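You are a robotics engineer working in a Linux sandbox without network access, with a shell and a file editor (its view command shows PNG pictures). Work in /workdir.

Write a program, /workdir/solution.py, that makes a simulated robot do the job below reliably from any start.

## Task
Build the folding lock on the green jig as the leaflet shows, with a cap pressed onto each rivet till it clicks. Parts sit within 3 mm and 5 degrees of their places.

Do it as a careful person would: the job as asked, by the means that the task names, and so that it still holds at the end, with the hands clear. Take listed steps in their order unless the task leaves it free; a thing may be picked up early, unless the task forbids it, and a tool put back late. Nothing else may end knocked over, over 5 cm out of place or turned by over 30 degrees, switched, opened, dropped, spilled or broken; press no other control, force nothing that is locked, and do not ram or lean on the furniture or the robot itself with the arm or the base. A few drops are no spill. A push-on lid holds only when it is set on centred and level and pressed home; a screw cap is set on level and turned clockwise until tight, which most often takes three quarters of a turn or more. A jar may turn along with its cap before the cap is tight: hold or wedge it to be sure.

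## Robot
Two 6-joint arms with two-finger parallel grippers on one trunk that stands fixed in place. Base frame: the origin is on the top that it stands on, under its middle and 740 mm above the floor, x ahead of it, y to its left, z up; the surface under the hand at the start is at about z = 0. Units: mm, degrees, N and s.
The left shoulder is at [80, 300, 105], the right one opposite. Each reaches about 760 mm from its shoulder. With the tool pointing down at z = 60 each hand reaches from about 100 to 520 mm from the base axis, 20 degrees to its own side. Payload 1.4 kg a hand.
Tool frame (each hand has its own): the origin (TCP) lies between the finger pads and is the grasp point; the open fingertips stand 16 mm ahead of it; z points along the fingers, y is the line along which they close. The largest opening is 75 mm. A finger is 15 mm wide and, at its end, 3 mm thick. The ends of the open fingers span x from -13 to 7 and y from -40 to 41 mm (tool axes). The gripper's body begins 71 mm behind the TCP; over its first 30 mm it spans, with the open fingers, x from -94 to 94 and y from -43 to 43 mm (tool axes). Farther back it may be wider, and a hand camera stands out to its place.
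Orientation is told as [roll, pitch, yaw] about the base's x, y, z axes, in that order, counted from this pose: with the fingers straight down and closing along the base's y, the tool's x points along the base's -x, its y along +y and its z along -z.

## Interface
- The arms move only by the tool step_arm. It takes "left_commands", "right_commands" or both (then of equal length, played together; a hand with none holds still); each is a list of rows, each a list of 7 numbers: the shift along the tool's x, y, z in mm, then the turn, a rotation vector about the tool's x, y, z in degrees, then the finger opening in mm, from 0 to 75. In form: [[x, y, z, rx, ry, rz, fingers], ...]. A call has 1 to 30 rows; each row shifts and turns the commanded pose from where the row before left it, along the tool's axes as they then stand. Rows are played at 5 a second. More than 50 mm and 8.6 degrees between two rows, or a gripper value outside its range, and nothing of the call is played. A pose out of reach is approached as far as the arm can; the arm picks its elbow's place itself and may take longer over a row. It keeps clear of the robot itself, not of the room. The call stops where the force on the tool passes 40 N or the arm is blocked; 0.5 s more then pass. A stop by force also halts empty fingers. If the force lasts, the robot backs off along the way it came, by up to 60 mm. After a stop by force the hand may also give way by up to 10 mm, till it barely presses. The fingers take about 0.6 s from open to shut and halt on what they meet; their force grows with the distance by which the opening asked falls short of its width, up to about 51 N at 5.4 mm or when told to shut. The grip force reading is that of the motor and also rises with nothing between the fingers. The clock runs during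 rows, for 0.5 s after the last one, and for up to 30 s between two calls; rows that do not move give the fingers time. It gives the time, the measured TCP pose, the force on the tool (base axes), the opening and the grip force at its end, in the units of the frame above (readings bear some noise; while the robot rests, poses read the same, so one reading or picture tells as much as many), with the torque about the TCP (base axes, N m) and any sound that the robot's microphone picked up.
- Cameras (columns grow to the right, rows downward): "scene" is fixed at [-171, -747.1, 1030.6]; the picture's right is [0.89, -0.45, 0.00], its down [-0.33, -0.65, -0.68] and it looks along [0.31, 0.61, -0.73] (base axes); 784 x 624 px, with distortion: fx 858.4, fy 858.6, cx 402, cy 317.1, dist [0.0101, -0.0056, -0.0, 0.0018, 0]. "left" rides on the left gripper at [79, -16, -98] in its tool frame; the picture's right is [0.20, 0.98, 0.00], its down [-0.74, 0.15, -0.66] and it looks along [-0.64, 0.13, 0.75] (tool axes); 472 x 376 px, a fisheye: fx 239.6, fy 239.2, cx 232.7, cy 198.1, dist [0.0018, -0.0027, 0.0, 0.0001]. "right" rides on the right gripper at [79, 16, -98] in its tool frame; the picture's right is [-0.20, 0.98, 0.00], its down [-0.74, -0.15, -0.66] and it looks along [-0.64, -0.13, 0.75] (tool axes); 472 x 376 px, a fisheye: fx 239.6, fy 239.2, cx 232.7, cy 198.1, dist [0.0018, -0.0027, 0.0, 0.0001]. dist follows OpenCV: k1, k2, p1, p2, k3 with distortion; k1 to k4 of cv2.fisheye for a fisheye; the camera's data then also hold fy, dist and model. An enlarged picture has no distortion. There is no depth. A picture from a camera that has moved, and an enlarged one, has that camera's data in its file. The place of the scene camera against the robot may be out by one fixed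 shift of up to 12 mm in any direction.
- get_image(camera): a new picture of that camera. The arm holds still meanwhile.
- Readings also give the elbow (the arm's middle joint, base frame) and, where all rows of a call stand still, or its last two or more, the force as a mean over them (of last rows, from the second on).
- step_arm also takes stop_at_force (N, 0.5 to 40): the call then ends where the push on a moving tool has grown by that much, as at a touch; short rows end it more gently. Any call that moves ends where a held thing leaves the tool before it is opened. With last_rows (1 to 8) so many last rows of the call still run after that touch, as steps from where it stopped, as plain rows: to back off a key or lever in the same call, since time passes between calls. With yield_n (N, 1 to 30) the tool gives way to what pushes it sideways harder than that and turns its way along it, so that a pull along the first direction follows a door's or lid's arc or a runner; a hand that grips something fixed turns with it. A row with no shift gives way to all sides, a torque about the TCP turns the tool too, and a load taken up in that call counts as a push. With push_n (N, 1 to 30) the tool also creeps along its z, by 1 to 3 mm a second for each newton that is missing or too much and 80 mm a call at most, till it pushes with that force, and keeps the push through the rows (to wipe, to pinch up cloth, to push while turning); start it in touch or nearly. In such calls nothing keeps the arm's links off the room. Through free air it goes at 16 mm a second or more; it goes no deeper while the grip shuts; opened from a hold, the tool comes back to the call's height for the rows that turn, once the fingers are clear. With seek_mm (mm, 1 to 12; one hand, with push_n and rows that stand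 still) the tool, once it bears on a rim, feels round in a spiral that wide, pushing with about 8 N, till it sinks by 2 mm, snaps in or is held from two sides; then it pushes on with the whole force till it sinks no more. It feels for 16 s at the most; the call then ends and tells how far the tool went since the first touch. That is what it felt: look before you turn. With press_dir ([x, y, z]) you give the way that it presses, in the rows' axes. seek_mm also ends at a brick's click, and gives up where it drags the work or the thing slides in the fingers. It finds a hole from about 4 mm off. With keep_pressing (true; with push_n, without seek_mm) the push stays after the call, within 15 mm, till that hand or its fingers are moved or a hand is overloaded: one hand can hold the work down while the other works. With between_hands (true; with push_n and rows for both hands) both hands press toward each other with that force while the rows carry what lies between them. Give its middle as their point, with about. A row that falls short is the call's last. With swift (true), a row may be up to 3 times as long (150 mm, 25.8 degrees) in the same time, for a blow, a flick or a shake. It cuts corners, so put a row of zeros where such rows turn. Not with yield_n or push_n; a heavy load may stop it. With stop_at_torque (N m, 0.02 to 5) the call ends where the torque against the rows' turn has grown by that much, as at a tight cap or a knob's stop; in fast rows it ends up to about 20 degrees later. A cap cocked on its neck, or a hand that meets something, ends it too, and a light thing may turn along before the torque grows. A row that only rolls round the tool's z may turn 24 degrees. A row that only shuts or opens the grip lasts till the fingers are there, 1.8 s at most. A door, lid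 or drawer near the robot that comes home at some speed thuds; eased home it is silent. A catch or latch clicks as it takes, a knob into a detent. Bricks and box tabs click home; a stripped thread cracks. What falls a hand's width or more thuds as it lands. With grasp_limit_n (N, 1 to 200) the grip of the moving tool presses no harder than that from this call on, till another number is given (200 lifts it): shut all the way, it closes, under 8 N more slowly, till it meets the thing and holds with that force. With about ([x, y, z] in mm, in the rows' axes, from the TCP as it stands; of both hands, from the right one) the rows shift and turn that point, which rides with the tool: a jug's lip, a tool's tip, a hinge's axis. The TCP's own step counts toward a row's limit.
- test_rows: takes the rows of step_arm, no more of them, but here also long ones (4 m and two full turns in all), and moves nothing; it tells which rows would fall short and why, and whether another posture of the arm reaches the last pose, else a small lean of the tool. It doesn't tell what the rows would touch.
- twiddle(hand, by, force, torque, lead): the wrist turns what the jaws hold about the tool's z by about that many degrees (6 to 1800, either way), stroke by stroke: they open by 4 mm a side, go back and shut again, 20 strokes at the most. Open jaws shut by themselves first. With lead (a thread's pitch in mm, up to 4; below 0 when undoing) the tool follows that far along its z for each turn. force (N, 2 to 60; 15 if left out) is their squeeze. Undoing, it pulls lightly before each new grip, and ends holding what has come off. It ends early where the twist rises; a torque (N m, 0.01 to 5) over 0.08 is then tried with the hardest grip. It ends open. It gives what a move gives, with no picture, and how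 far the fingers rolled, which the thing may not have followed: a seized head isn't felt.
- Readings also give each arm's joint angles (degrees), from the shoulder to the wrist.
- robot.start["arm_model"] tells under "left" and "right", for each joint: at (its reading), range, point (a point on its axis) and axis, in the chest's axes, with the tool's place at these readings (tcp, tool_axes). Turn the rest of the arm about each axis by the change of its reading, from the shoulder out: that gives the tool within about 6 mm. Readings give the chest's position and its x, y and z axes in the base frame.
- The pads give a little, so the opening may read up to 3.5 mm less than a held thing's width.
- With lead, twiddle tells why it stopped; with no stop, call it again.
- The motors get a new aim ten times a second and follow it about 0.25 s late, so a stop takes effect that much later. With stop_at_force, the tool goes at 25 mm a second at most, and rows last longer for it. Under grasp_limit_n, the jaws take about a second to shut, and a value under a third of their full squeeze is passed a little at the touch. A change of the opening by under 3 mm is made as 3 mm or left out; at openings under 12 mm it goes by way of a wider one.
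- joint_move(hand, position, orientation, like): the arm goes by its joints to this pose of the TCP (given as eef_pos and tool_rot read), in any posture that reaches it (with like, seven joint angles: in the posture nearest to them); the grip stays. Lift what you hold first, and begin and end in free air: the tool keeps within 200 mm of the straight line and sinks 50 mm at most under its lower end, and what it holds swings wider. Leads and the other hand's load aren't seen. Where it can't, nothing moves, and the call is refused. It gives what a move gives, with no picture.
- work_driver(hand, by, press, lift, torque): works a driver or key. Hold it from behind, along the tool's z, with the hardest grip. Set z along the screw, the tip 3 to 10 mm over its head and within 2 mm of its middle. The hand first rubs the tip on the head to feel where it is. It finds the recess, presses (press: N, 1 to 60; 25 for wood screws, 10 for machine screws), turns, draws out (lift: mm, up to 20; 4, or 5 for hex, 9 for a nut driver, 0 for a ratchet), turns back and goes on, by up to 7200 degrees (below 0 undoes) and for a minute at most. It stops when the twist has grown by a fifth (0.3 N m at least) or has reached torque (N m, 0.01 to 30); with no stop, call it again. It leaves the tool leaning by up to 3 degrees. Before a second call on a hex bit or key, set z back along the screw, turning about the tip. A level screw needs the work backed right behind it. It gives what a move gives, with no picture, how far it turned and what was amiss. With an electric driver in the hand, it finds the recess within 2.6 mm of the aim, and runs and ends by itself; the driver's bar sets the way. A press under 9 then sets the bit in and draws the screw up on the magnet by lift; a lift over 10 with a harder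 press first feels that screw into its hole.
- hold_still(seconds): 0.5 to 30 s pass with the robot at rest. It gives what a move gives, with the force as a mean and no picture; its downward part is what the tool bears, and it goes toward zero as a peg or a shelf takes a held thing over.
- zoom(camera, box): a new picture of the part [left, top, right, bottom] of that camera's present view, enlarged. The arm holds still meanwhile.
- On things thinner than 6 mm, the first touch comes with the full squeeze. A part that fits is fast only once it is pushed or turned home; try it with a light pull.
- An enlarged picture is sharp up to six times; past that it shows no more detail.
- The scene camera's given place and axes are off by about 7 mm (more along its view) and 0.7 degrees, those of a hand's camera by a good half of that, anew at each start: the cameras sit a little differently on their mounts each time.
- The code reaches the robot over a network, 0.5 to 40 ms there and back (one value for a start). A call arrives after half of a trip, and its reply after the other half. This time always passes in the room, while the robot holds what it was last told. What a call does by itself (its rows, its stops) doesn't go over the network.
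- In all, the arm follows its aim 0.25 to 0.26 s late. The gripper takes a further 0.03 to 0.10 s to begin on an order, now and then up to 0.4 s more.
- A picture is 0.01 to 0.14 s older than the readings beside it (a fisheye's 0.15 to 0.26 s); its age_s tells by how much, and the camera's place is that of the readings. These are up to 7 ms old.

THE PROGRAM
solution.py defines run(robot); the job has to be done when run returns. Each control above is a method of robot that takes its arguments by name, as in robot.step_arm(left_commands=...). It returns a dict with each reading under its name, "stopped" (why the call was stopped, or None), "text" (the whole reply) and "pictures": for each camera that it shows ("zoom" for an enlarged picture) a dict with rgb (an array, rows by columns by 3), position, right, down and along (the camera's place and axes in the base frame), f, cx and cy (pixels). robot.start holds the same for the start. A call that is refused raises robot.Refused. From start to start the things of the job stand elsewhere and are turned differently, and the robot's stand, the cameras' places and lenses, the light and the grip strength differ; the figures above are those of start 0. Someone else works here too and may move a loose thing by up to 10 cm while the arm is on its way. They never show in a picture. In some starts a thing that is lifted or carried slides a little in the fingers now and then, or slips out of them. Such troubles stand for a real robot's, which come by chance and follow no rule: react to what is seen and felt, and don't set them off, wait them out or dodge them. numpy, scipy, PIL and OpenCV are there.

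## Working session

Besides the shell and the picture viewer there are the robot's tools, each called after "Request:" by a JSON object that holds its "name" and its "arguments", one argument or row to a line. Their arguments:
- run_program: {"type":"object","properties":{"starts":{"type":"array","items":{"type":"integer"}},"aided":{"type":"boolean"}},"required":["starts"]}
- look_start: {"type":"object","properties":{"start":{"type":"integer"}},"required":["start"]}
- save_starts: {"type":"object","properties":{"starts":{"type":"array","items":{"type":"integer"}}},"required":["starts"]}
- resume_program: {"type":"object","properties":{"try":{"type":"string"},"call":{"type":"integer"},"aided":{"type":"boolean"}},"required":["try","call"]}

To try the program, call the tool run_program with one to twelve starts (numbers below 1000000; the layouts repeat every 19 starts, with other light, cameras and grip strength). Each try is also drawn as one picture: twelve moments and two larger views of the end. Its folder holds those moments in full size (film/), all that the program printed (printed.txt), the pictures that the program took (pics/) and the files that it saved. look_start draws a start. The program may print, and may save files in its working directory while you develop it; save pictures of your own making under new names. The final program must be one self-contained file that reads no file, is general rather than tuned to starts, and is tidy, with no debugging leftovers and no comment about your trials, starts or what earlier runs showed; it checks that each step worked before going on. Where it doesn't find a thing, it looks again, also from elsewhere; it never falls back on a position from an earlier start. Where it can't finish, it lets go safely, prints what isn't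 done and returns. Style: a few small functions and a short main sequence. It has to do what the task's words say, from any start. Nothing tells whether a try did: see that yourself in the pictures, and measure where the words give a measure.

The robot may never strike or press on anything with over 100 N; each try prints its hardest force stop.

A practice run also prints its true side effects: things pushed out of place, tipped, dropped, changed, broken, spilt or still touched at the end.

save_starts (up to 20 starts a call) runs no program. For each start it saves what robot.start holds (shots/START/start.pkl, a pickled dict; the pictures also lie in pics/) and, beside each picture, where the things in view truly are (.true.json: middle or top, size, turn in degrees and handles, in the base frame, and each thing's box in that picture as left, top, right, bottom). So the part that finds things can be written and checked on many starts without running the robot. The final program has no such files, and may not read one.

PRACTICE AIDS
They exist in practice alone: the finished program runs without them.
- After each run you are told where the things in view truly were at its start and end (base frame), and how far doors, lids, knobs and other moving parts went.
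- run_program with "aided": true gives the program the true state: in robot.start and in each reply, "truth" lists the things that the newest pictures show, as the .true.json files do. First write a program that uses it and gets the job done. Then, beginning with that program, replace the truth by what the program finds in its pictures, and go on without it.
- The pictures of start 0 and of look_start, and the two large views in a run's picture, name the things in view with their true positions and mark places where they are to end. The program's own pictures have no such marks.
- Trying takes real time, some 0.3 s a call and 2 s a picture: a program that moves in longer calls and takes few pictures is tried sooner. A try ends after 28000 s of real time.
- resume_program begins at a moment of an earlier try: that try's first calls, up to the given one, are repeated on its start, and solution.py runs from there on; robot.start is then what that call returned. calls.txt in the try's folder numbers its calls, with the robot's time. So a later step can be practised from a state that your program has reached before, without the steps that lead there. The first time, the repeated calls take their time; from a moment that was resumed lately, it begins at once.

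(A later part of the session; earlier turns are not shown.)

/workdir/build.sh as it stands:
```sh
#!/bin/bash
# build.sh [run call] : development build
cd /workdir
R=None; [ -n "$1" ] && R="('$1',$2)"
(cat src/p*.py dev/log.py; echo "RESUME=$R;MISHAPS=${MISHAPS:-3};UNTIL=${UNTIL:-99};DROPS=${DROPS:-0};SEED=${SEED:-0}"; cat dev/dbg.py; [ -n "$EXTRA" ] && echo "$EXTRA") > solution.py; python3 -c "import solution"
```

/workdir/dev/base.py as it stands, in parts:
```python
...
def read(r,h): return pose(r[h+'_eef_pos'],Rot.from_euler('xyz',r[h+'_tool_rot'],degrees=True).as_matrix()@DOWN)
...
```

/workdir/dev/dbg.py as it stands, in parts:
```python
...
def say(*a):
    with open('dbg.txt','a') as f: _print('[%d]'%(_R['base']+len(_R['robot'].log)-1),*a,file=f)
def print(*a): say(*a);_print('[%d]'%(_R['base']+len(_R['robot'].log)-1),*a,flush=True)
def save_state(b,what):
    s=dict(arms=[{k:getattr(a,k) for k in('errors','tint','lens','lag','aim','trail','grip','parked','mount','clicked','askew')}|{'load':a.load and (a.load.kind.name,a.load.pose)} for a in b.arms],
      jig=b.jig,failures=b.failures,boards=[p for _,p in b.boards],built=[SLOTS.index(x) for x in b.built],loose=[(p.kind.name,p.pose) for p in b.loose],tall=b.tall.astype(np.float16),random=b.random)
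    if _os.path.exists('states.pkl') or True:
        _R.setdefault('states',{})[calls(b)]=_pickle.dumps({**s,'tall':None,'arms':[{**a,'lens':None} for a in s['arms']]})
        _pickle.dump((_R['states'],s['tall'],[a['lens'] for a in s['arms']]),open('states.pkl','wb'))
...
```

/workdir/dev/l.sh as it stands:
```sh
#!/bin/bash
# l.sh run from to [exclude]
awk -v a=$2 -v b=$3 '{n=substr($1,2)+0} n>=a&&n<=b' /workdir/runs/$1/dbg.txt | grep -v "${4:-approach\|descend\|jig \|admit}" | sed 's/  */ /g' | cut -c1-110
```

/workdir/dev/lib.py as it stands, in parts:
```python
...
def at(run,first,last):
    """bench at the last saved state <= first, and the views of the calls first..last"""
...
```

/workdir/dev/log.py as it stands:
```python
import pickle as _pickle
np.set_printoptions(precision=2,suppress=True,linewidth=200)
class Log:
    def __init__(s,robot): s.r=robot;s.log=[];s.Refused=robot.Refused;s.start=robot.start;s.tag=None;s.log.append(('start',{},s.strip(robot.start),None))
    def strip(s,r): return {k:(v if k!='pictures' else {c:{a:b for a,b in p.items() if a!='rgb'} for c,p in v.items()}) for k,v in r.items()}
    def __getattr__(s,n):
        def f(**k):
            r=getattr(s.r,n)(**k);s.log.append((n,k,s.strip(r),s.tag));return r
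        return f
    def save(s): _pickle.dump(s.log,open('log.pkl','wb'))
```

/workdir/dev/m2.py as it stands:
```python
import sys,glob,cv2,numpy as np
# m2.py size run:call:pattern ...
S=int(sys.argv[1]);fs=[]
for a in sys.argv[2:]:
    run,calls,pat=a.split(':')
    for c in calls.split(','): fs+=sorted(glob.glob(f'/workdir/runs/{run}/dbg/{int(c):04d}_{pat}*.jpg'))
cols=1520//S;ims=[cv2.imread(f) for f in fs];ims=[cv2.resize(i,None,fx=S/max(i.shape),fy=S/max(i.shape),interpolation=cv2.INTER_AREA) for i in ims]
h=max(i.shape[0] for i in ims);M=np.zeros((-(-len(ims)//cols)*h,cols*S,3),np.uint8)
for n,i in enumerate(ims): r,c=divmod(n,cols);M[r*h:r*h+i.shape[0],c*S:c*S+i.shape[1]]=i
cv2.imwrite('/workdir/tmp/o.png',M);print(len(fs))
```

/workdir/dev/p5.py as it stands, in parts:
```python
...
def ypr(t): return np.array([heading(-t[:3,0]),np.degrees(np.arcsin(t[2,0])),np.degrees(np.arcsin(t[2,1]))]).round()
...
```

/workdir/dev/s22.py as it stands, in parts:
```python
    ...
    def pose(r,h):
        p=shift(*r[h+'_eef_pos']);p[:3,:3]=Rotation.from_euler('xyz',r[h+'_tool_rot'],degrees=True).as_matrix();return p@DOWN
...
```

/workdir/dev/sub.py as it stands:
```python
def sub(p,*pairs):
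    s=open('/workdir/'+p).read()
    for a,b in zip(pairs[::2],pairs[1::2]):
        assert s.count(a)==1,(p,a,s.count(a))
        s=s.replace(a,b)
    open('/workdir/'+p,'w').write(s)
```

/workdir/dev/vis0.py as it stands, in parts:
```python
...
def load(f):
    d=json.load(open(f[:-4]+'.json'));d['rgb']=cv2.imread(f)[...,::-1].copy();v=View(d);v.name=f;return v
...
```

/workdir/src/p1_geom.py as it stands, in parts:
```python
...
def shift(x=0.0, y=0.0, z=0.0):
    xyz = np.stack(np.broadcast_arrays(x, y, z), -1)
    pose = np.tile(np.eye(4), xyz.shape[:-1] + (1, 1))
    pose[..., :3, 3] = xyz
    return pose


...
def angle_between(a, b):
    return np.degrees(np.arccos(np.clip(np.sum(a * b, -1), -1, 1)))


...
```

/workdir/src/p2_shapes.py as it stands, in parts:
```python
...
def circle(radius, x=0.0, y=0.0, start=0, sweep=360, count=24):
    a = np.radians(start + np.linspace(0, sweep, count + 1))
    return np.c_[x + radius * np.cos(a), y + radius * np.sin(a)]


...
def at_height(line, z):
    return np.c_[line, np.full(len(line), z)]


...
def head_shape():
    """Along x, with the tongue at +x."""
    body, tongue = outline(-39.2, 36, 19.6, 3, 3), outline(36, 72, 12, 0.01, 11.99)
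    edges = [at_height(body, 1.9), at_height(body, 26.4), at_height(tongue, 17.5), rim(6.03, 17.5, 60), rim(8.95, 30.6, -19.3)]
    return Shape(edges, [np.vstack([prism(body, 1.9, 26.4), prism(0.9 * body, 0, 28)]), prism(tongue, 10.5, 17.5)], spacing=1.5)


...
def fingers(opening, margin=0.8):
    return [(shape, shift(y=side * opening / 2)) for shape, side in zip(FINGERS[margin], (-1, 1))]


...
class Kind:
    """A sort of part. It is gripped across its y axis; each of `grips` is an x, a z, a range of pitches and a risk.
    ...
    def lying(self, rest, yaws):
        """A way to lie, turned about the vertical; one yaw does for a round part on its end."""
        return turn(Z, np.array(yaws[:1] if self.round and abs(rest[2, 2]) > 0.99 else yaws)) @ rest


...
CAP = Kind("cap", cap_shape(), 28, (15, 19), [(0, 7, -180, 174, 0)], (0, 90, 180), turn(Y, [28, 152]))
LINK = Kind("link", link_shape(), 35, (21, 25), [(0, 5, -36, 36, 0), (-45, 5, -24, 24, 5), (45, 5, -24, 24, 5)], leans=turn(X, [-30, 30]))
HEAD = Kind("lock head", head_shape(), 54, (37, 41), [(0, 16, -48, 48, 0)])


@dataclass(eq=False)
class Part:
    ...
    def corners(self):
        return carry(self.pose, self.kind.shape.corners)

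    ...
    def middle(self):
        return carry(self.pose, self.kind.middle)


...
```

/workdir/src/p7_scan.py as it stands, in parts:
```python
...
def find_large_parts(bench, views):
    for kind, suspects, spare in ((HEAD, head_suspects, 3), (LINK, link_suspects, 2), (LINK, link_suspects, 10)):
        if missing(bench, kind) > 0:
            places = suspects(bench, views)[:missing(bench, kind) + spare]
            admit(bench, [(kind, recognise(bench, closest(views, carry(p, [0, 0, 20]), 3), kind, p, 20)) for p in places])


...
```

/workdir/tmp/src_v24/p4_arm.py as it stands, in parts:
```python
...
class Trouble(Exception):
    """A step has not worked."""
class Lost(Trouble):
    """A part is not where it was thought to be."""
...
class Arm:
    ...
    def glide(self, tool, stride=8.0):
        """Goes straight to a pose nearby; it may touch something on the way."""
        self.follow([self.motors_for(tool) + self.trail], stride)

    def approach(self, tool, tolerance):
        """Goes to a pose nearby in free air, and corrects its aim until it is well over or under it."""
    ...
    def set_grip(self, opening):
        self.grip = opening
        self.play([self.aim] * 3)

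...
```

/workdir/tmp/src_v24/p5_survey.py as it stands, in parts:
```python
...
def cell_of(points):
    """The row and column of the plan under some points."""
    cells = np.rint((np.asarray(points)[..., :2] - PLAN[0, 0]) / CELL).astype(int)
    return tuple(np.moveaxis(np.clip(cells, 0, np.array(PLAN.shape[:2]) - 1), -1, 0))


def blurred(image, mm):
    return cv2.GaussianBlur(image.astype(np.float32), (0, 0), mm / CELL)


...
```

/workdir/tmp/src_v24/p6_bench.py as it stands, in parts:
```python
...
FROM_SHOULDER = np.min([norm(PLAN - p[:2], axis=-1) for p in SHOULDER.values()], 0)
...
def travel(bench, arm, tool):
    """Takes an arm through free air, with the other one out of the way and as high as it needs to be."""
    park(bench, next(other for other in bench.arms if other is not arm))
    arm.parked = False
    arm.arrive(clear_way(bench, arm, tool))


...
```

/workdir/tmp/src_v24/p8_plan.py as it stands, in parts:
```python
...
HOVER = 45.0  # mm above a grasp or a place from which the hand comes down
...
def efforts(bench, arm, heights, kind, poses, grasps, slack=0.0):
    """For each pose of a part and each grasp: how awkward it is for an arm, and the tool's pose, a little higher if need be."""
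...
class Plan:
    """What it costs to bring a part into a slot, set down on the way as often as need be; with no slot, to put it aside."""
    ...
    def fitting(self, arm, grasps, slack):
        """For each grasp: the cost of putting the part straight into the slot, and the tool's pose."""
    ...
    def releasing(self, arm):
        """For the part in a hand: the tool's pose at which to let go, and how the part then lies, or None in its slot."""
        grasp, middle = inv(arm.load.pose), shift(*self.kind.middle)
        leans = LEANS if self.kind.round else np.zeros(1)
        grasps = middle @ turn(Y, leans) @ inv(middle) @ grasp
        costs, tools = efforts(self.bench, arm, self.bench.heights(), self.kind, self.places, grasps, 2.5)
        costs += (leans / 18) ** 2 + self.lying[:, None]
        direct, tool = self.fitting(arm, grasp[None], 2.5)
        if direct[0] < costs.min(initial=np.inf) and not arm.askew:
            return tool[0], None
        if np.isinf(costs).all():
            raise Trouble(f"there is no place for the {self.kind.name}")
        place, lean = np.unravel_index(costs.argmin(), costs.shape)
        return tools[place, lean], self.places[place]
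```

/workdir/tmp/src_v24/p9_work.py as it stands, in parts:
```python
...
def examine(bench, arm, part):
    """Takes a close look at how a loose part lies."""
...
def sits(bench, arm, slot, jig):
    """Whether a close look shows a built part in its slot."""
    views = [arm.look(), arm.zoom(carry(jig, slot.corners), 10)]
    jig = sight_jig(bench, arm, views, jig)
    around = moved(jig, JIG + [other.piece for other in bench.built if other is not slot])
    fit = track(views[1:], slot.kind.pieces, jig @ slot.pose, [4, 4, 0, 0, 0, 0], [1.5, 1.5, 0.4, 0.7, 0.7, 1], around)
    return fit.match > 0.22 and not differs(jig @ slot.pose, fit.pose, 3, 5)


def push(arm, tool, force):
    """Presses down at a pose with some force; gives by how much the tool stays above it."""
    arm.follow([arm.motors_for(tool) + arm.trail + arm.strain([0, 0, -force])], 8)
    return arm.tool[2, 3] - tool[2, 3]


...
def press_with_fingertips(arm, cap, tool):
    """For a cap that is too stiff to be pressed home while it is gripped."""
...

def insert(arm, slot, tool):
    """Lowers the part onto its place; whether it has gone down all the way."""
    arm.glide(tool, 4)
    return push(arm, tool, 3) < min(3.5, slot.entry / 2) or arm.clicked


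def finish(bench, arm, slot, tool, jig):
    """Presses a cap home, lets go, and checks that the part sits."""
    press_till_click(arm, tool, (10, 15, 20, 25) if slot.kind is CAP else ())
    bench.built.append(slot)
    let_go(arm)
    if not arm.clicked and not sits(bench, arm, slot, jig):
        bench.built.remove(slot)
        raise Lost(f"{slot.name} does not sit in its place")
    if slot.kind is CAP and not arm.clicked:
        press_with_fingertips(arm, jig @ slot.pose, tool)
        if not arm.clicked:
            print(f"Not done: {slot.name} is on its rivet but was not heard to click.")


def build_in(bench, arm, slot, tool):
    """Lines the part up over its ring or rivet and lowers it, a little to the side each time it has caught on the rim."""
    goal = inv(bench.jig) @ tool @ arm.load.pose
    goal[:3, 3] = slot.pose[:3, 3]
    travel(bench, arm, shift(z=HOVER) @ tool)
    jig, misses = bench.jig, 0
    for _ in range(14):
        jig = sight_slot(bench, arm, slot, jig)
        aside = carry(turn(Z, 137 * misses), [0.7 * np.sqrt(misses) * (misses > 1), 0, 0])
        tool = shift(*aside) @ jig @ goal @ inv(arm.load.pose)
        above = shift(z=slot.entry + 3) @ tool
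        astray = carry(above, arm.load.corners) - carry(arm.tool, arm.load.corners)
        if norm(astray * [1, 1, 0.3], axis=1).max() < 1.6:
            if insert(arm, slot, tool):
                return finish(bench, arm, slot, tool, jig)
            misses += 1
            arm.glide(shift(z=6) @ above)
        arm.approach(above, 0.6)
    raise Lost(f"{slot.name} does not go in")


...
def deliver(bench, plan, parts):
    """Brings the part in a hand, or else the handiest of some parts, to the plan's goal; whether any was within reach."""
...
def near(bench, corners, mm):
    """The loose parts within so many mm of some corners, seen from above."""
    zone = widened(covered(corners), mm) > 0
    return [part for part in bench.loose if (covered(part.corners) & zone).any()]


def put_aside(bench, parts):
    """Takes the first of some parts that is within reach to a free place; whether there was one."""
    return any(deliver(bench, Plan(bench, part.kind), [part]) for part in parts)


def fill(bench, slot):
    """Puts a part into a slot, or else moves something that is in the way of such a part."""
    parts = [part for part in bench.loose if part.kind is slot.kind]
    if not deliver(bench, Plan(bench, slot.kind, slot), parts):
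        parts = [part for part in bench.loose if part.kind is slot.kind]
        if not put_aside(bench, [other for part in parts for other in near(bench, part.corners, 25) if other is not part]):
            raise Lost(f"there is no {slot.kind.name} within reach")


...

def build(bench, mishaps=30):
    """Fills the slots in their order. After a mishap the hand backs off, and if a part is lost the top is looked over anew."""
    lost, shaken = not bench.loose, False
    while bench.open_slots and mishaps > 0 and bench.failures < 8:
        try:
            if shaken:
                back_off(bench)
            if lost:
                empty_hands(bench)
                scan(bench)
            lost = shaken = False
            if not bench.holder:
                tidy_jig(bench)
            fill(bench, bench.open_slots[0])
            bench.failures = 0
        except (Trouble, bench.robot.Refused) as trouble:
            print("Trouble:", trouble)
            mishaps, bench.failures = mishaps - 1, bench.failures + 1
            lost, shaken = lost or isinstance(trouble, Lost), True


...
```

```bash
cd /workdir && export OMP_NUM_THREADS=1 OPENBLAS_NUM_THREADS=1 && python3 - <<'E'
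exec(open('dev/sub.py').read())
sub('src/p9_work.py',
'return fit.match > 0.22 and not differs','return fit.match > (0.45 if slot.kind is CAP else 0.22) and not differs',
'''def insert(arm, slot, tool):
    """Lowers the part onto its place; whether it has gone down all the way."""
    arm.glide(tool, 4)
    return push(arm, tool, 3) < min(3.5, slot.entry / 2) or arm.clicked
''','''def insert(arm, tool, gap):
    """Lowers the part onto its place; whether it has gone down to within `gap`."""
    arm.glide(tool, 4)
    return push(arm, tool, 3) < gap or arm.clicked
''',
'''            if insert(arm, slot, tool):''','''            if insert(arm, tool, min(slot.entry / 2, 3.5, 2.2 + misses / 2 if slot.kind is CAP else 9)):''',
'''    if not arm.clicked and not sits(bench, arm, slot, jig):
        bench.built.remove(slot)
        raise Lost(f"{slot.name} does not sit in its place")
    if slot.kind is CAP and not arm.clicked:
        press_with_fingertips(arm, jig @ slot.pose, tool)
        if not arm.clicked:
            print(f"Not done: {slot.name} is on its rivet but was not heard to click.")
''','''    done = arm.clicked or sits(bench, arm, slot, jig)
    if done and slot.kind is CAP and not arm.clicked:
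        press_with_fingertips(arm, jig @ slot.pose, tool)
        done = arm.clicked
    if not done:
        bench.built.remove(slot)
        raise Lost(f"{slot.name} is not home in its place")
''',
'''def fill(bench, slot):
    """Puts a part into a slot, or else moves something that is in the way of such a part."""
    parts = [part for part in bench.loose if part.kind is slot.kind]
    if not deliver(bench, Plan(bench, slot.kind, slot), parts):
        parts = [part for part in bench.loose if part.kind is slot.kind]
        if not put_aside(bench, [other for part in parts for other in near(bench, part.corners, 25) if other is not part]):
            raise Lost(f"there is no {slot.kind.name} within reach")
''','''def rake(bench, part):
    """Drags a part toward open ground with the tips of the shut fingers."""
    arm, tool, way = raking(bench, part)
    if arm:
        arm.grip, before = part.kind.opening, part.middle
        travel(bench, arm, shift(z=HOVER) @ tool)
        examine(bench, arm, part)
        tool = shift(*part.middle - before) @ tool
        arm.set_grip(0)
        arm.approach(shift(z=8) @ tool, 1.0)
        for share in (0, 1):
            push(arm, shift(*share * way) @ tool, 6)
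        arm.glide(shift(z=HOVER) @ arm.tool, 15)


def fill(bench, slot):
    """Puts a part into a slot. If none can be gripped, it moves something that is in the way, or drags one free."""
    parts = [part for part in bench.loose if part.kind is slot.kind]
    if not deliver(bench, Plan(bench, slot.kind, slot), parts):
        parts = [part for part in bench.loose if part.kind is slot.kind]
        if not put_aside(bench, [other for part in parts for other in near(bench, part.corners, 25) if other is not part]):
            for part in parts[:1]:
                rake(bench, part)
            raise Lost(f"no {slot.kind.name} could be gripped")
''',
'def build(bench, mishaps=30):','def build(bench, mishaps=40):',
'bench.failures < 8:','bench.failures < 14:')
sub('src/p8_plan.py',
'''        costs, tools = efforts(self.bench, arm, self.bench.heights(), self.kind, self.places, grasps, 2.5)
        costs += (leans / 18) ** 2 + self.lying[:, None]
        direct, tool = self.fitting(arm, grasp[None], 2.5)
        if direct[0] < costs.min(initial=np.inf) and not arm.askew:
            return tool[0], None
        if np.isinf(costs).all():
            raise Trouble(f"there is no place for the {self.kind.name}")
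        place, lean = np.unravel_index(costs.argmin(), costs.shape)
        return tools[place, lean], self.places[place]
''','''        direct, tool = self.fitting(arm, grasp[None], 2.5)
        for height in (0, 5, 10):
            costs, tools = efforts(self.bench, arm, self.bench.heights(), self.kind, shift(z=height) @ self.places, grasps, 2.5)
            costs += (leans / 18) ** 2 + np.minimum(self.lying, 999)[:, None]
            if direct[0] < costs.min(initial=np.inf) and not arm.askew:
                return tool[0], None
            if np.isfinite(costs).any():
                place, lean = np.unravel_index(costs.argmin(), costs.shape)
                return tools[place, lean], self.places[place]
        raise Trouble(f"there is no place for the {self.kind.name}")


def raking(bench, part):
    """For a part that cannot be gripped: an arm, the pose in which its fingertips touch the part, and the way to drag it."""
    heights, ways = bench.heights(part), at_height(circle(40, count=12), 0)
    crowding = blurred(np.minimum(heights, 10) + 10 * (~bench.area | (FROM_SHOULDER > 430)), 12)
    way = min(ways, key=lambda way: sum(crowding[cell_of(part.corners + share * way)].mean() for share in (0.3, 1)))
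    top, options = shift(*part.middle[:2], part.corners[:, 2].max()), [(np.inf, None, None)]
    for arm in bench.arms:
        costs, tools = efforts(bench, arm, heights, FINGERTIPS, top[None], FINGERTIPS.grasps, 2.5)
        options.append((costs.min(), arm, tools[0, costs.argmin()]))
    return *min(options, key=lambda option: option[0])[1:], way
''')
sub('src/p2_shapes.py','''HEAD = Kind("lock head", head_shape(), 54, (37, 41), [(0, 16, -48, 48, 0)])
''','''HEAD = Kind("lock head", head_shape(), 54, (37, 41), [(0, 16, -48, 48, 0)])
FINGERTIPS = Kind("spot for the fingertips", CAP.shape, 0, (), [(0, 3, -36, 36, 0)])
''')
E
cat > dev/p9.py <<'E'
__name__='x';exec(open('dev/p5.py').read())
for run,call in (('026_start77',862),('026_start77',1217)):
    b,_=at(run,call,0);part=[p for p in b.loose if p.kind is LINK][0]
    arm,tool,way=raking(b,part);print(part.middle,arm.hand,tool[:3,3],ypr(tool),way)
b,vs=at('026_start77',1127,1177);views=[v for v in vs if not v.zoomed];b.loose=[];find_large_parts(b,views)
for p in b.loose: print(p.kind.name,p.middle,angle_between(p.pose[:3,2],np.array([0,0,1])))
E
python3 dev/p9.py; dev/l.sh 026_start76 1030 1050; python3 - <<'E'
import pickle
s=pickle.load(open('/workdir/runs/026_start77/states.pkl','rb'))[0];print(sorted(s)[-14:])
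s=pickle.load(open('/workdir/runs/026_start76/states.pkl','rb'))[0];print(sorted(s)[-4:])
E
```

```text
[238.18  47.59   2.92] left [237.85  46.38  22.06] [-105.    6.    0.] [-40.   0.   0.]
[1030] seat link 2 OK 0.64 519 [-0.38 -0.07 -0. -0.36 0.06 0.09]
[1030] pick left link [333.49 220.77 5.51] tilt 0 ypr [-24. -6. -0.]
[1032] examine 0.45 [-0.51 1. -1.81 2.19 0.98 0.8 ]
[1039] hold 0.53 w24.1 [-2. 0.25 -4.98 -0.11 -4.89 -0.01]
[1039] Trouble: there is no place for the link
[1040] Trouble: there is no place for the link
[1041] Trouble: there is no place for the link
[1042] Trouble: there is no place for the link
[1043] Trouble: there is no place for the link
[1044] Trouble: there is no place for the link
[1045] Trouble: there is no place for the link
[1048] seat rivet 1 OK 0.36 113 [-0.06 0.03 -0.07 0.04 0.01 0.01]
[1050] seat rivet 2 OK 0.56 74 [-0.08 -0.06 0.07 -0.15 0.24 -0. ]
[726, 735, 749, 758, 776, 862, 874, 1014, 1026, 1111, 1123, 1128, 1219, 1310]
[984, 1005, 1014, 1030]Traceback (most recent call last):
  File "/workdir/dev/p9.py", line 3, in <module>
    b,_=at(run,call,0);part=[p for p in b.loose if p.kind is LINK][0]
                            ~~~~~~~~~~~~~~~~~~~~~~~~~~~~~~~~~~~~~~^^^
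IndexError: list index out of range
```

```bash
cd /workdir && export OMP_NUM_THREADS=1 OPENBLAS_NUM_THREADS=1 && sed -i 's/1217/1219/' dev/p9.py && python3 dev/p9.py; cat >> dev/dbg.py <<'E'
_rake=rake
def rake(bench,part):
    save_state(bench,'rake');say('rake',part.kind.name,part.middle);_rake(bench,part)
E
MISHAPS=5 UNTIL=12 ./build.sh 026_start77 1219
```

```text
[238.18  47.59   2.92] left [237.85  46.38  22.06] [-105.    6.    0.] [-40.   0.   0.]
[243.83  -8.04   5.86] left [242.74  -8.67  29.83] [-150.    6.    0.] [-40.   0.   0.]
lock head [ 460.62 -340.67   20.65] 1.4446848451710246
```

Request:
{"name": "resume_program", "arguments": {
  "try": "026_start77",
  "call": 1219,
  "aided": true
}}

```text
start 77: the program ran to its end; ended at 2556 s after 260 calls; force stops 0; side effects: none; picture: runs/027_start77/film.png
truly, at the start (base frame, mm): green link jig middle [355.0, 65.0, 19.0], turned -90.0 degrees; steel rivet middle [289.0, -315.0, 22.0], turned -42.0 degrees; steel rivet middle [266.0, -254.0, 22.0], turned -114.0 degrees; steel rivet middle [301.0, -375.0, 7.0], turned -145.0 degrees; steel rivet middle [474.0, -226.0, 22.0], turned 119.0 degrees; steel rivet middle [302.0, -205.0, 22.0], turned 25.0 degrees; steel rivet middle [394.0, -345.0, 22.0], turned -57.0 degrees; black link middle [255.0, 385.0, 21.0], turned -90.0 degrees; black link middle [303.0, 385.0, 21.0], turned -90.0 degrees; black link middle [351.0, 385.0, 21.0], turned -90.0 degrees; black link middle [399.0, 385.0, 21.0], turned -90.0 degrees; black link middle [447.0, 385.0, 21.0], turned -90.0 degrees; black link middle [495.0, 385.0, 21.0], turned -90.0 degrees; orange lock head middle [493.0, -340.0, 24.0], turned -22.0 degrees; orange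 rivet cap middle [242.0, -343.0, 15.0], turned -80.0 degrees; orange rivet cap middle [194.0, -383.0, 9.0], turned 150.0 degrees
truly, at the end (base frame, mm): green link jig middle [355.0, 65.0, 19.0], turned -90.0 degrees; steel rivet middle [295.0, 98.0, 27.0], turned 170.0 degrees; steel rivet middle [415.0, 57.0, 27.0], turned -85.0 degrees; steel rivet middle [295.0, -63.0, 27.0], turned -105.0 degrees; steel rivet middle [415.0, -22.0, 27.0], turned 147.0 degrees; steel rivet middle [415.0, 137.0, 27.0], turned -81.0 degrees; steel rivet middle [295.0, 17.0, 27.0], turned 169.0 degrees; black link middle [355.0, -83.0, 29.0], turned -18.0 degrees; black link middle [355.0, 77.0, 29.0], turned -19.0 degrees; black link middle [355.0, -2.0, 29.0], turned -18.0 degrees; black link middle [355.0, 117.0, 22.0], turned -162.0 degrees; black link middle [355.0, -43.0, 22.0], turned -161.0 degrees; black link middle [355.0, 37.0, 22.0], turned -162.0 degrees; orange lock head middle [493.0, -340.0, 24.0], turned -22.0 degrees; orange rivet cap middle [242.0, -343.0, 15.0], turned -80.0 degrees; orange rivet cap middle [194.0, -383.0, 9.0], turned 150.0 degrees
[1229] Trouble: no link could be gripped
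[1328] Trouble: no link could be gripped
[1478] Not done: lock head, cap 1, cap 2, cap 3, cap 4, cap 5, cap 6
[1478] t 2556 real 2140
[1479] VERDICT [('link 6', ([0.0, 0.0, 1.0], 180)), ('lock head', ([78.0, -521.0, -5.0], 0)), ('cap 1', ([-173.0, -480.0, -23.0], 0)), ('cap 2', ([-53.0, -440.0, -23.0], 0))] 8
```

```bash
cd /workdir; dev/l.sh 027_start77 1219 1480 "approach\|jig \|seat\|admit cap\|admit lock"; python3 dev/m2.py 380 027_start77:1221,1222,1223,1320,1321,1322:exam; ls runs/027_start77/dbg | grep exam
```

```text
[1219] rake link [243.83 -8.04 5.86]
[1221] examine 0.65 [ -0.32 -1.03 3.19 -19.73 -0. 0.09]
[1227] push 6: gap -4.3 [-5.75 3.36] [-0.1, -0.5, 2.6] w0.0
[1228] push 6: gap -14.4 [-3.51 6.62] [0.4, -1.7, 0.7] w0.0
[1229] Trouble: no link could be gripped
[1281] admit link [241.55 -8.42 10.35] tilt 34 0.61
[1307] inspect 11 faulty []
[1321] scan missing [0, 0, 0, 0] real 1875
[1321] rake link [241.55 -8.42 10.35]
[1323] examine 0.73 [ 0.66 -0.12 -2.23 -0.79 -0.32 0.07]
[1326] push 6: gap -9.7 [-1.94 6.11] [-0.4, 0.0, 4.1] w0.0
[1327] push 6: gap -11.2 [4.46 4.63] [1.0, -1.0, 2.7] w0.0
[1328] Trouble: no link could be gripped
[1379] admit link [226.76 -8.98 3.41] tilt 2 0.65
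[1405] inspect 11 faulty []
[1420] scan missing [0, 0, 0, 0] real 2056
[1420] pick left link [226.76 -8.98 3.41] tilt 2 ypr [-88. -5. 1.]
[1422] examine 0.82 [ 0.63 0.45 0.6 -0.14 0.57 0.01]
[1428] descend x2 [-0.52 -0.69 -0.54]
[1431] hold 0.70 w23.0 [-0.63 0.28 1.09 -0. -0.63 0.14]
[1431] BUILD left link 6 ypr [-19. -5. -0.] t=2513 real 2071
[1434] hold 0.71 w23.0 [-0.12 -0.12 0.36 0.01 -0.02 0.03]
[1440] hold 0.70 w23.0 [ 0.27 -0.01 -0.4 0.03 0.11 0.03]
[1442] push 3: gap -0.3 [1.08 0.27] [-1.6, 2.0, 1.3] w23.0
[1475] inspect 12 faulty []
[1478] Not done: lock head, cap 1, cap 2, cap 3, cap 4, cap 5, cap 6
[1478] t 2556 real 2140
[1479] VERDICT [('link 6', ([0.0, 0.0, 1.0], 180)), ('lock head', ([78.0, -521.0, -5.0], 0)), ('cap 1', ([-173
1
1221_exam.jpg
1323_exam.jpg
1422_exam.jpg
```

```bash
cd /workdir && MISHAPS=3 UNTIL=12 EXTRA="
_picking=Plan.picking
def _p(self,part):
    if not _R.get('raked'): _R['raked']=1;return (np.inf,None,None)
    return _picking(self,part)
Plan.picking=_p" ./build.sh 026_start77 776
```

```text
(no output)
```

Request:
{"name": "resume_program", "arguments": {
  "try": "026_start77",
  "call": 776,
  "aided": true
}}

```text
start 77: the program ran to its end; ended at 1578 s after 181 calls; force stops 0; side effects: none; picture: runs/028_start77/film.png
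truly, at the start (base frame, mm): green link jig middle [355.0, 65.0, 19.0], turned -90.0 degrees; steel rivet middle [289.0, -315.0, 22.0], turned -42.0 degrees; steel rivet middle [266.0, -254.0, 22.0], turned -114.0 degrees; steel rivet middle [301.0, -375.0, 7.0], turned -145.0 degrees; steel rivet middle [474.0, -226.0, 22.0], turned 119.0 degrees; steel rivet middle [302.0, -205.0, 22.0], turned 25.0 degrees; steel rivet middle [394.0, -345.0, 22.0], turned -57.0 degrees; black link middle [255.0, 385.0, 21.0], turned -90.0 degrees; black link middle [303.0, 385.0, 21.0], turned -90.0 degrees; black link middle [351.0, 385.0, 21.0], turned -90.0 degrees; black link middle [399.0, 385.0, 21.0], turned -90.0 degrees; black link middle [447.0, 385.0, 21.0], turned -90.0 degrees; black link middle [495.0, 385.0, 21.0], turned -90.0 degrees; orange lock head middle [493.0, -340.0, 24.0], turned -22.0 degrees; orange rivet cap middle [242.0, -343.0, 15.0], turned -80.0 degrees; orange rivet cap middle [194.0, -383.0, 9.0], turned 150.0 degrees
truly, at the end (base frame, mm): green link jig middle [355.0, 65.0, 19.0], turned -90.0 degrees; steel rivet middle [295.0, 98.0, 27.0], turned 170.0 degrees; steel rivet middle [415.0, 57.0, 27.0], turned -85.0 degrees; steel rivet middle [295.0, -63.0, 27.0], turned -105.0 degrees; steel rivet middle [415.0, -22.0, 27.0], turned 147.0 degrees; steel rivet middle [415.0, 137.0, 27.0], turned -81.0 degrees; steel rivet middle [295.0, 17.0, 27.0], turned 169.0 degrees; black link middle [355.0, -83.0, 29.0], turned -18.0 degrees; black link middle [355.0, 77.0, 29.0], turned -19.0 degrees; black link middle [355.0, -2.0, 29.0], turned -18.0 degrees; black link middle [355.0, 117.0, 22.0], turned -162.0 degrees; black link middle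 [355.0, -43.0, 22.0], turned -161.0 degrees; black link middle [355.0, 37.0, 22.0], turned -162.0 degrees; orange lock head middle [493.0, -340.0, 24.0], turned -22.0 degrees; orange rivet cap middle [242.0, -343.0, 15.0], turned -80.0 degrees; orange rivet cap middle [194.0, -383.0, 9.0], turned 150.0 degrees
[785] Trouble: no link could be gripped
[956] Not done: lock head, cap 1, cap 2, cap 3, cap 4, cap 5, cap 6
[956] t 1578 real 1328
[957] VERDICT [('link 6', ([0.0, 0.0, 1.0], 180)), ('lock head', ([78.0, -521.0, -5.0], 0)), ('cap 1', ([-173.0, -480.0, -23.0], 0)), ('cap 2', ([-53.0, -440.0, -23.0], 0))] 8
```

```bash
cd /workdir && dev/l.sh 028_start77 776 960 "approach\|jig \|seat\|admit cap\|admit lock"; MISHAPS=4 UNTIL=11 ./build.sh 026_start76 1030
```

```text
[776] rake link [240.8 46.96 4.62]
[778] examine 0.79 [-0.17 2.16 0.05 -4.42 -2.35 -0.49]
[783] push 6: gap -4.0 [-3.04 2.44] [1.1, -1.4, 4.8] w0.0
[784] push 6: gap -4.1 [5.88 1.32] [2.4, -1.1, 2.5] w0.0
[785] Trouble: no link could be gripped
[832] admit link [214.49 47.39 1.32] tilt 3 0.72
[858] inspect 11 faulty []
[873] scan missing [0, 0, 0, 0] real 1218
[873] pick left link [214.49 47.39 1.32] tilt 3 ypr [-94. 0. 3.]
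[875] examine 0.87 [-0.56 -1.02 3.03 1. -1.19 0.24]
[881] descend x2 [ 1.02 -2.56 0.57]
[884] hold 0.87 w23.0 [-0.05 0. 1.24 -0.18 -0.68 0.25]
[884] down left [170. -50. 0.] tilt 0 ypr [-30. -1. -0.]
[886] hold 0.81 w23.0 [-0.01 0. -0.11 -0.02 0.05 -0.06]
[889] descend x1 [-1.56 0.83 0.71]
[891] pick right link [170. -50. 3.5] tilt 0 ypr [-30. -0. 0.]
[894] examine 0.84 [ 1.5 -2.91 1.05 0.56 -1.05 -0.01]
[899] descend x2 [-0.36 1.04 -0.47]
[902] hold 0.78 w23.4 [-0.26 -0.28 3.83 0.09 -2.54 -0.41]
[902] BUILD right link 6 ypr [-19. 1. 0.] t=1538 real 1258
[905] hold 0.75 w23.4 [ 0.3 0.64 -2.53 0.02 1.98 0.41]
[909] hold 0.81 w23.4 [-0.27 -0.61 2.21 0.02 -1.67 -0.37]
[915] hold 0.82 w23.4 [ 0.01 0.03 0.13 -0.02 -0.11 -0.04]
[919] hold 0.80 w23.4 [-0.01 0. -0. 0.01 0.02 -0.01]
[921] push 3: gap -0.9 [-0.14 -1.33] [0.4, 0.5, 1.8] w23.4
[953] inspect 12 faulty []
[956] Not done: lock head, cap 1, cap 2, cap 3, cap 4, cap 5, cap 6
[956] t 1578 real 1328
[957] VERDICT [('link 6', ([0.0, 0.0, 1.0], 180)), ('lock head', ([78.0, -521.0, -5.0], 0)), ('cap 1', ([-173.
```

Request:
{"name": "resume_program", "arguments": {
  "try": "026_start76",
  "call": 1030,
  "aided": true
}}

```text
start 76: the program ran to its end; ended at 1946 s after 70 calls; force stops 0; side effects: none; picture: runs/029_start76/film.png
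truly, at the start (base frame, mm): green link jig middle [252.0, 102.0, 19.0], turned 179.0 degrees; steel rivet middle [412.0, -115.0, 22.0], turned 50.0 degrees; steel rivet middle [300.0, -179.0, 22.0], turned 56.0 degrees; steel rivet middle [277.0, -274.0, 22.0], turned -165.0 degrees; steel rivet middle [316.0, -296.0, 22.0], turned -161.0 degrees; steel rivet middle [274.0, -98.0, 14.0], turned 56.0 degrees; steel rivet middle [240.0, -230.0, 22.0], turned 109.0 degrees; black link middle [205.0, 435.0, 21.0], turned -90.0 degrees; black link middle [253.0, 435.0, 21.0], turned -90.0 degrees; black link middle [301.0, 435.0, 21.0], turned -90.0 degrees; black link middle [349.0, 435.0, 21.0], turned -90.0 degrees; black link middle [397.0, 435.0, 21.0], turned -90.0 degrees; black link middle [445.0, 435.0, 21.0], turned -90.0 degrees; orange lock head middle [437.0, -205.0, 24.0], turned -90.0 degrees; orange rivet cap middle [386.0, -186.0, 15.0], turned -14.0 degrees; orange rivet cap middle [221.0, -119.0, 15.0], turned 22.0 degrees
truly, at the end (base frame, mm): green link jig middle [252.0, 102.0, 19.0], turned 179.0 degrees; steel rivet middle [162.0, 44.0, 27.0], turned -105.0 degrees; steel rivet middle [323.0, 41.0, 27.0], turned 60.0 degrees; steel rivet middle [242.0, 42.0, 27.0], turned -106.0 degrees; steel rivet middle [285.0, 161.0, 27.0], turned -104.0 degrees; steel rivet middle [125.0, 165.0, 27.0], turned 88.0 degrees; steel rivet middle [205.0, 163.0, 27.0], turned 160.0 degrees; black link middle [223.0, 103.0, 22.0], turned 107.0 degrees; black link middle [183.0, 104.0, 29.0], turned -110.0 degrees; black link middle [301.0, 435.0, 21.0], turned -90.0 degrees; black link middle [143.0, 105.0, 22.0], turned 107.0 degrees; black link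 middle [304.0, 101.0, 22.0], turned 107.0 degrees; black link middle [264.0, 102.0, 29.0], turned -110.0 degrees; orange lock head middle [437.0, -205.0, 24.0], turned -90.0 degrees; orange rivet cap middle [386.0, -186.0, 15.0], turned -14.0 degrees; orange rivet cap middle [221.0, -119.0, 15.0], turned 22.0 degrees
[1099] Not done: link 6, lock head, cap 1, cap 2, cap 3, cap 4, cap 5, cap 6
[1099] t 1946 real 1451
[1100] VERDICT [('link 6', ([39.0, 0.0, -6.0], 0)), ('lock head', ([70.0, -245.0, -5.0], 0)), ('cap 1', ([-102.0, -160.0, -23.0], 0)), ('cap 2', ([-64.0, -280.0, -23.0], 0))] 8
```

```bash
cd /workdir && cp -r src tmp/src_v25 && MISHAPS=20 ./build.sh; du -sh runs; df -h /workdir | tail -1
```

```text
4.5G	runs
/dev/vda        252G  6.4G   75G   8% /
```

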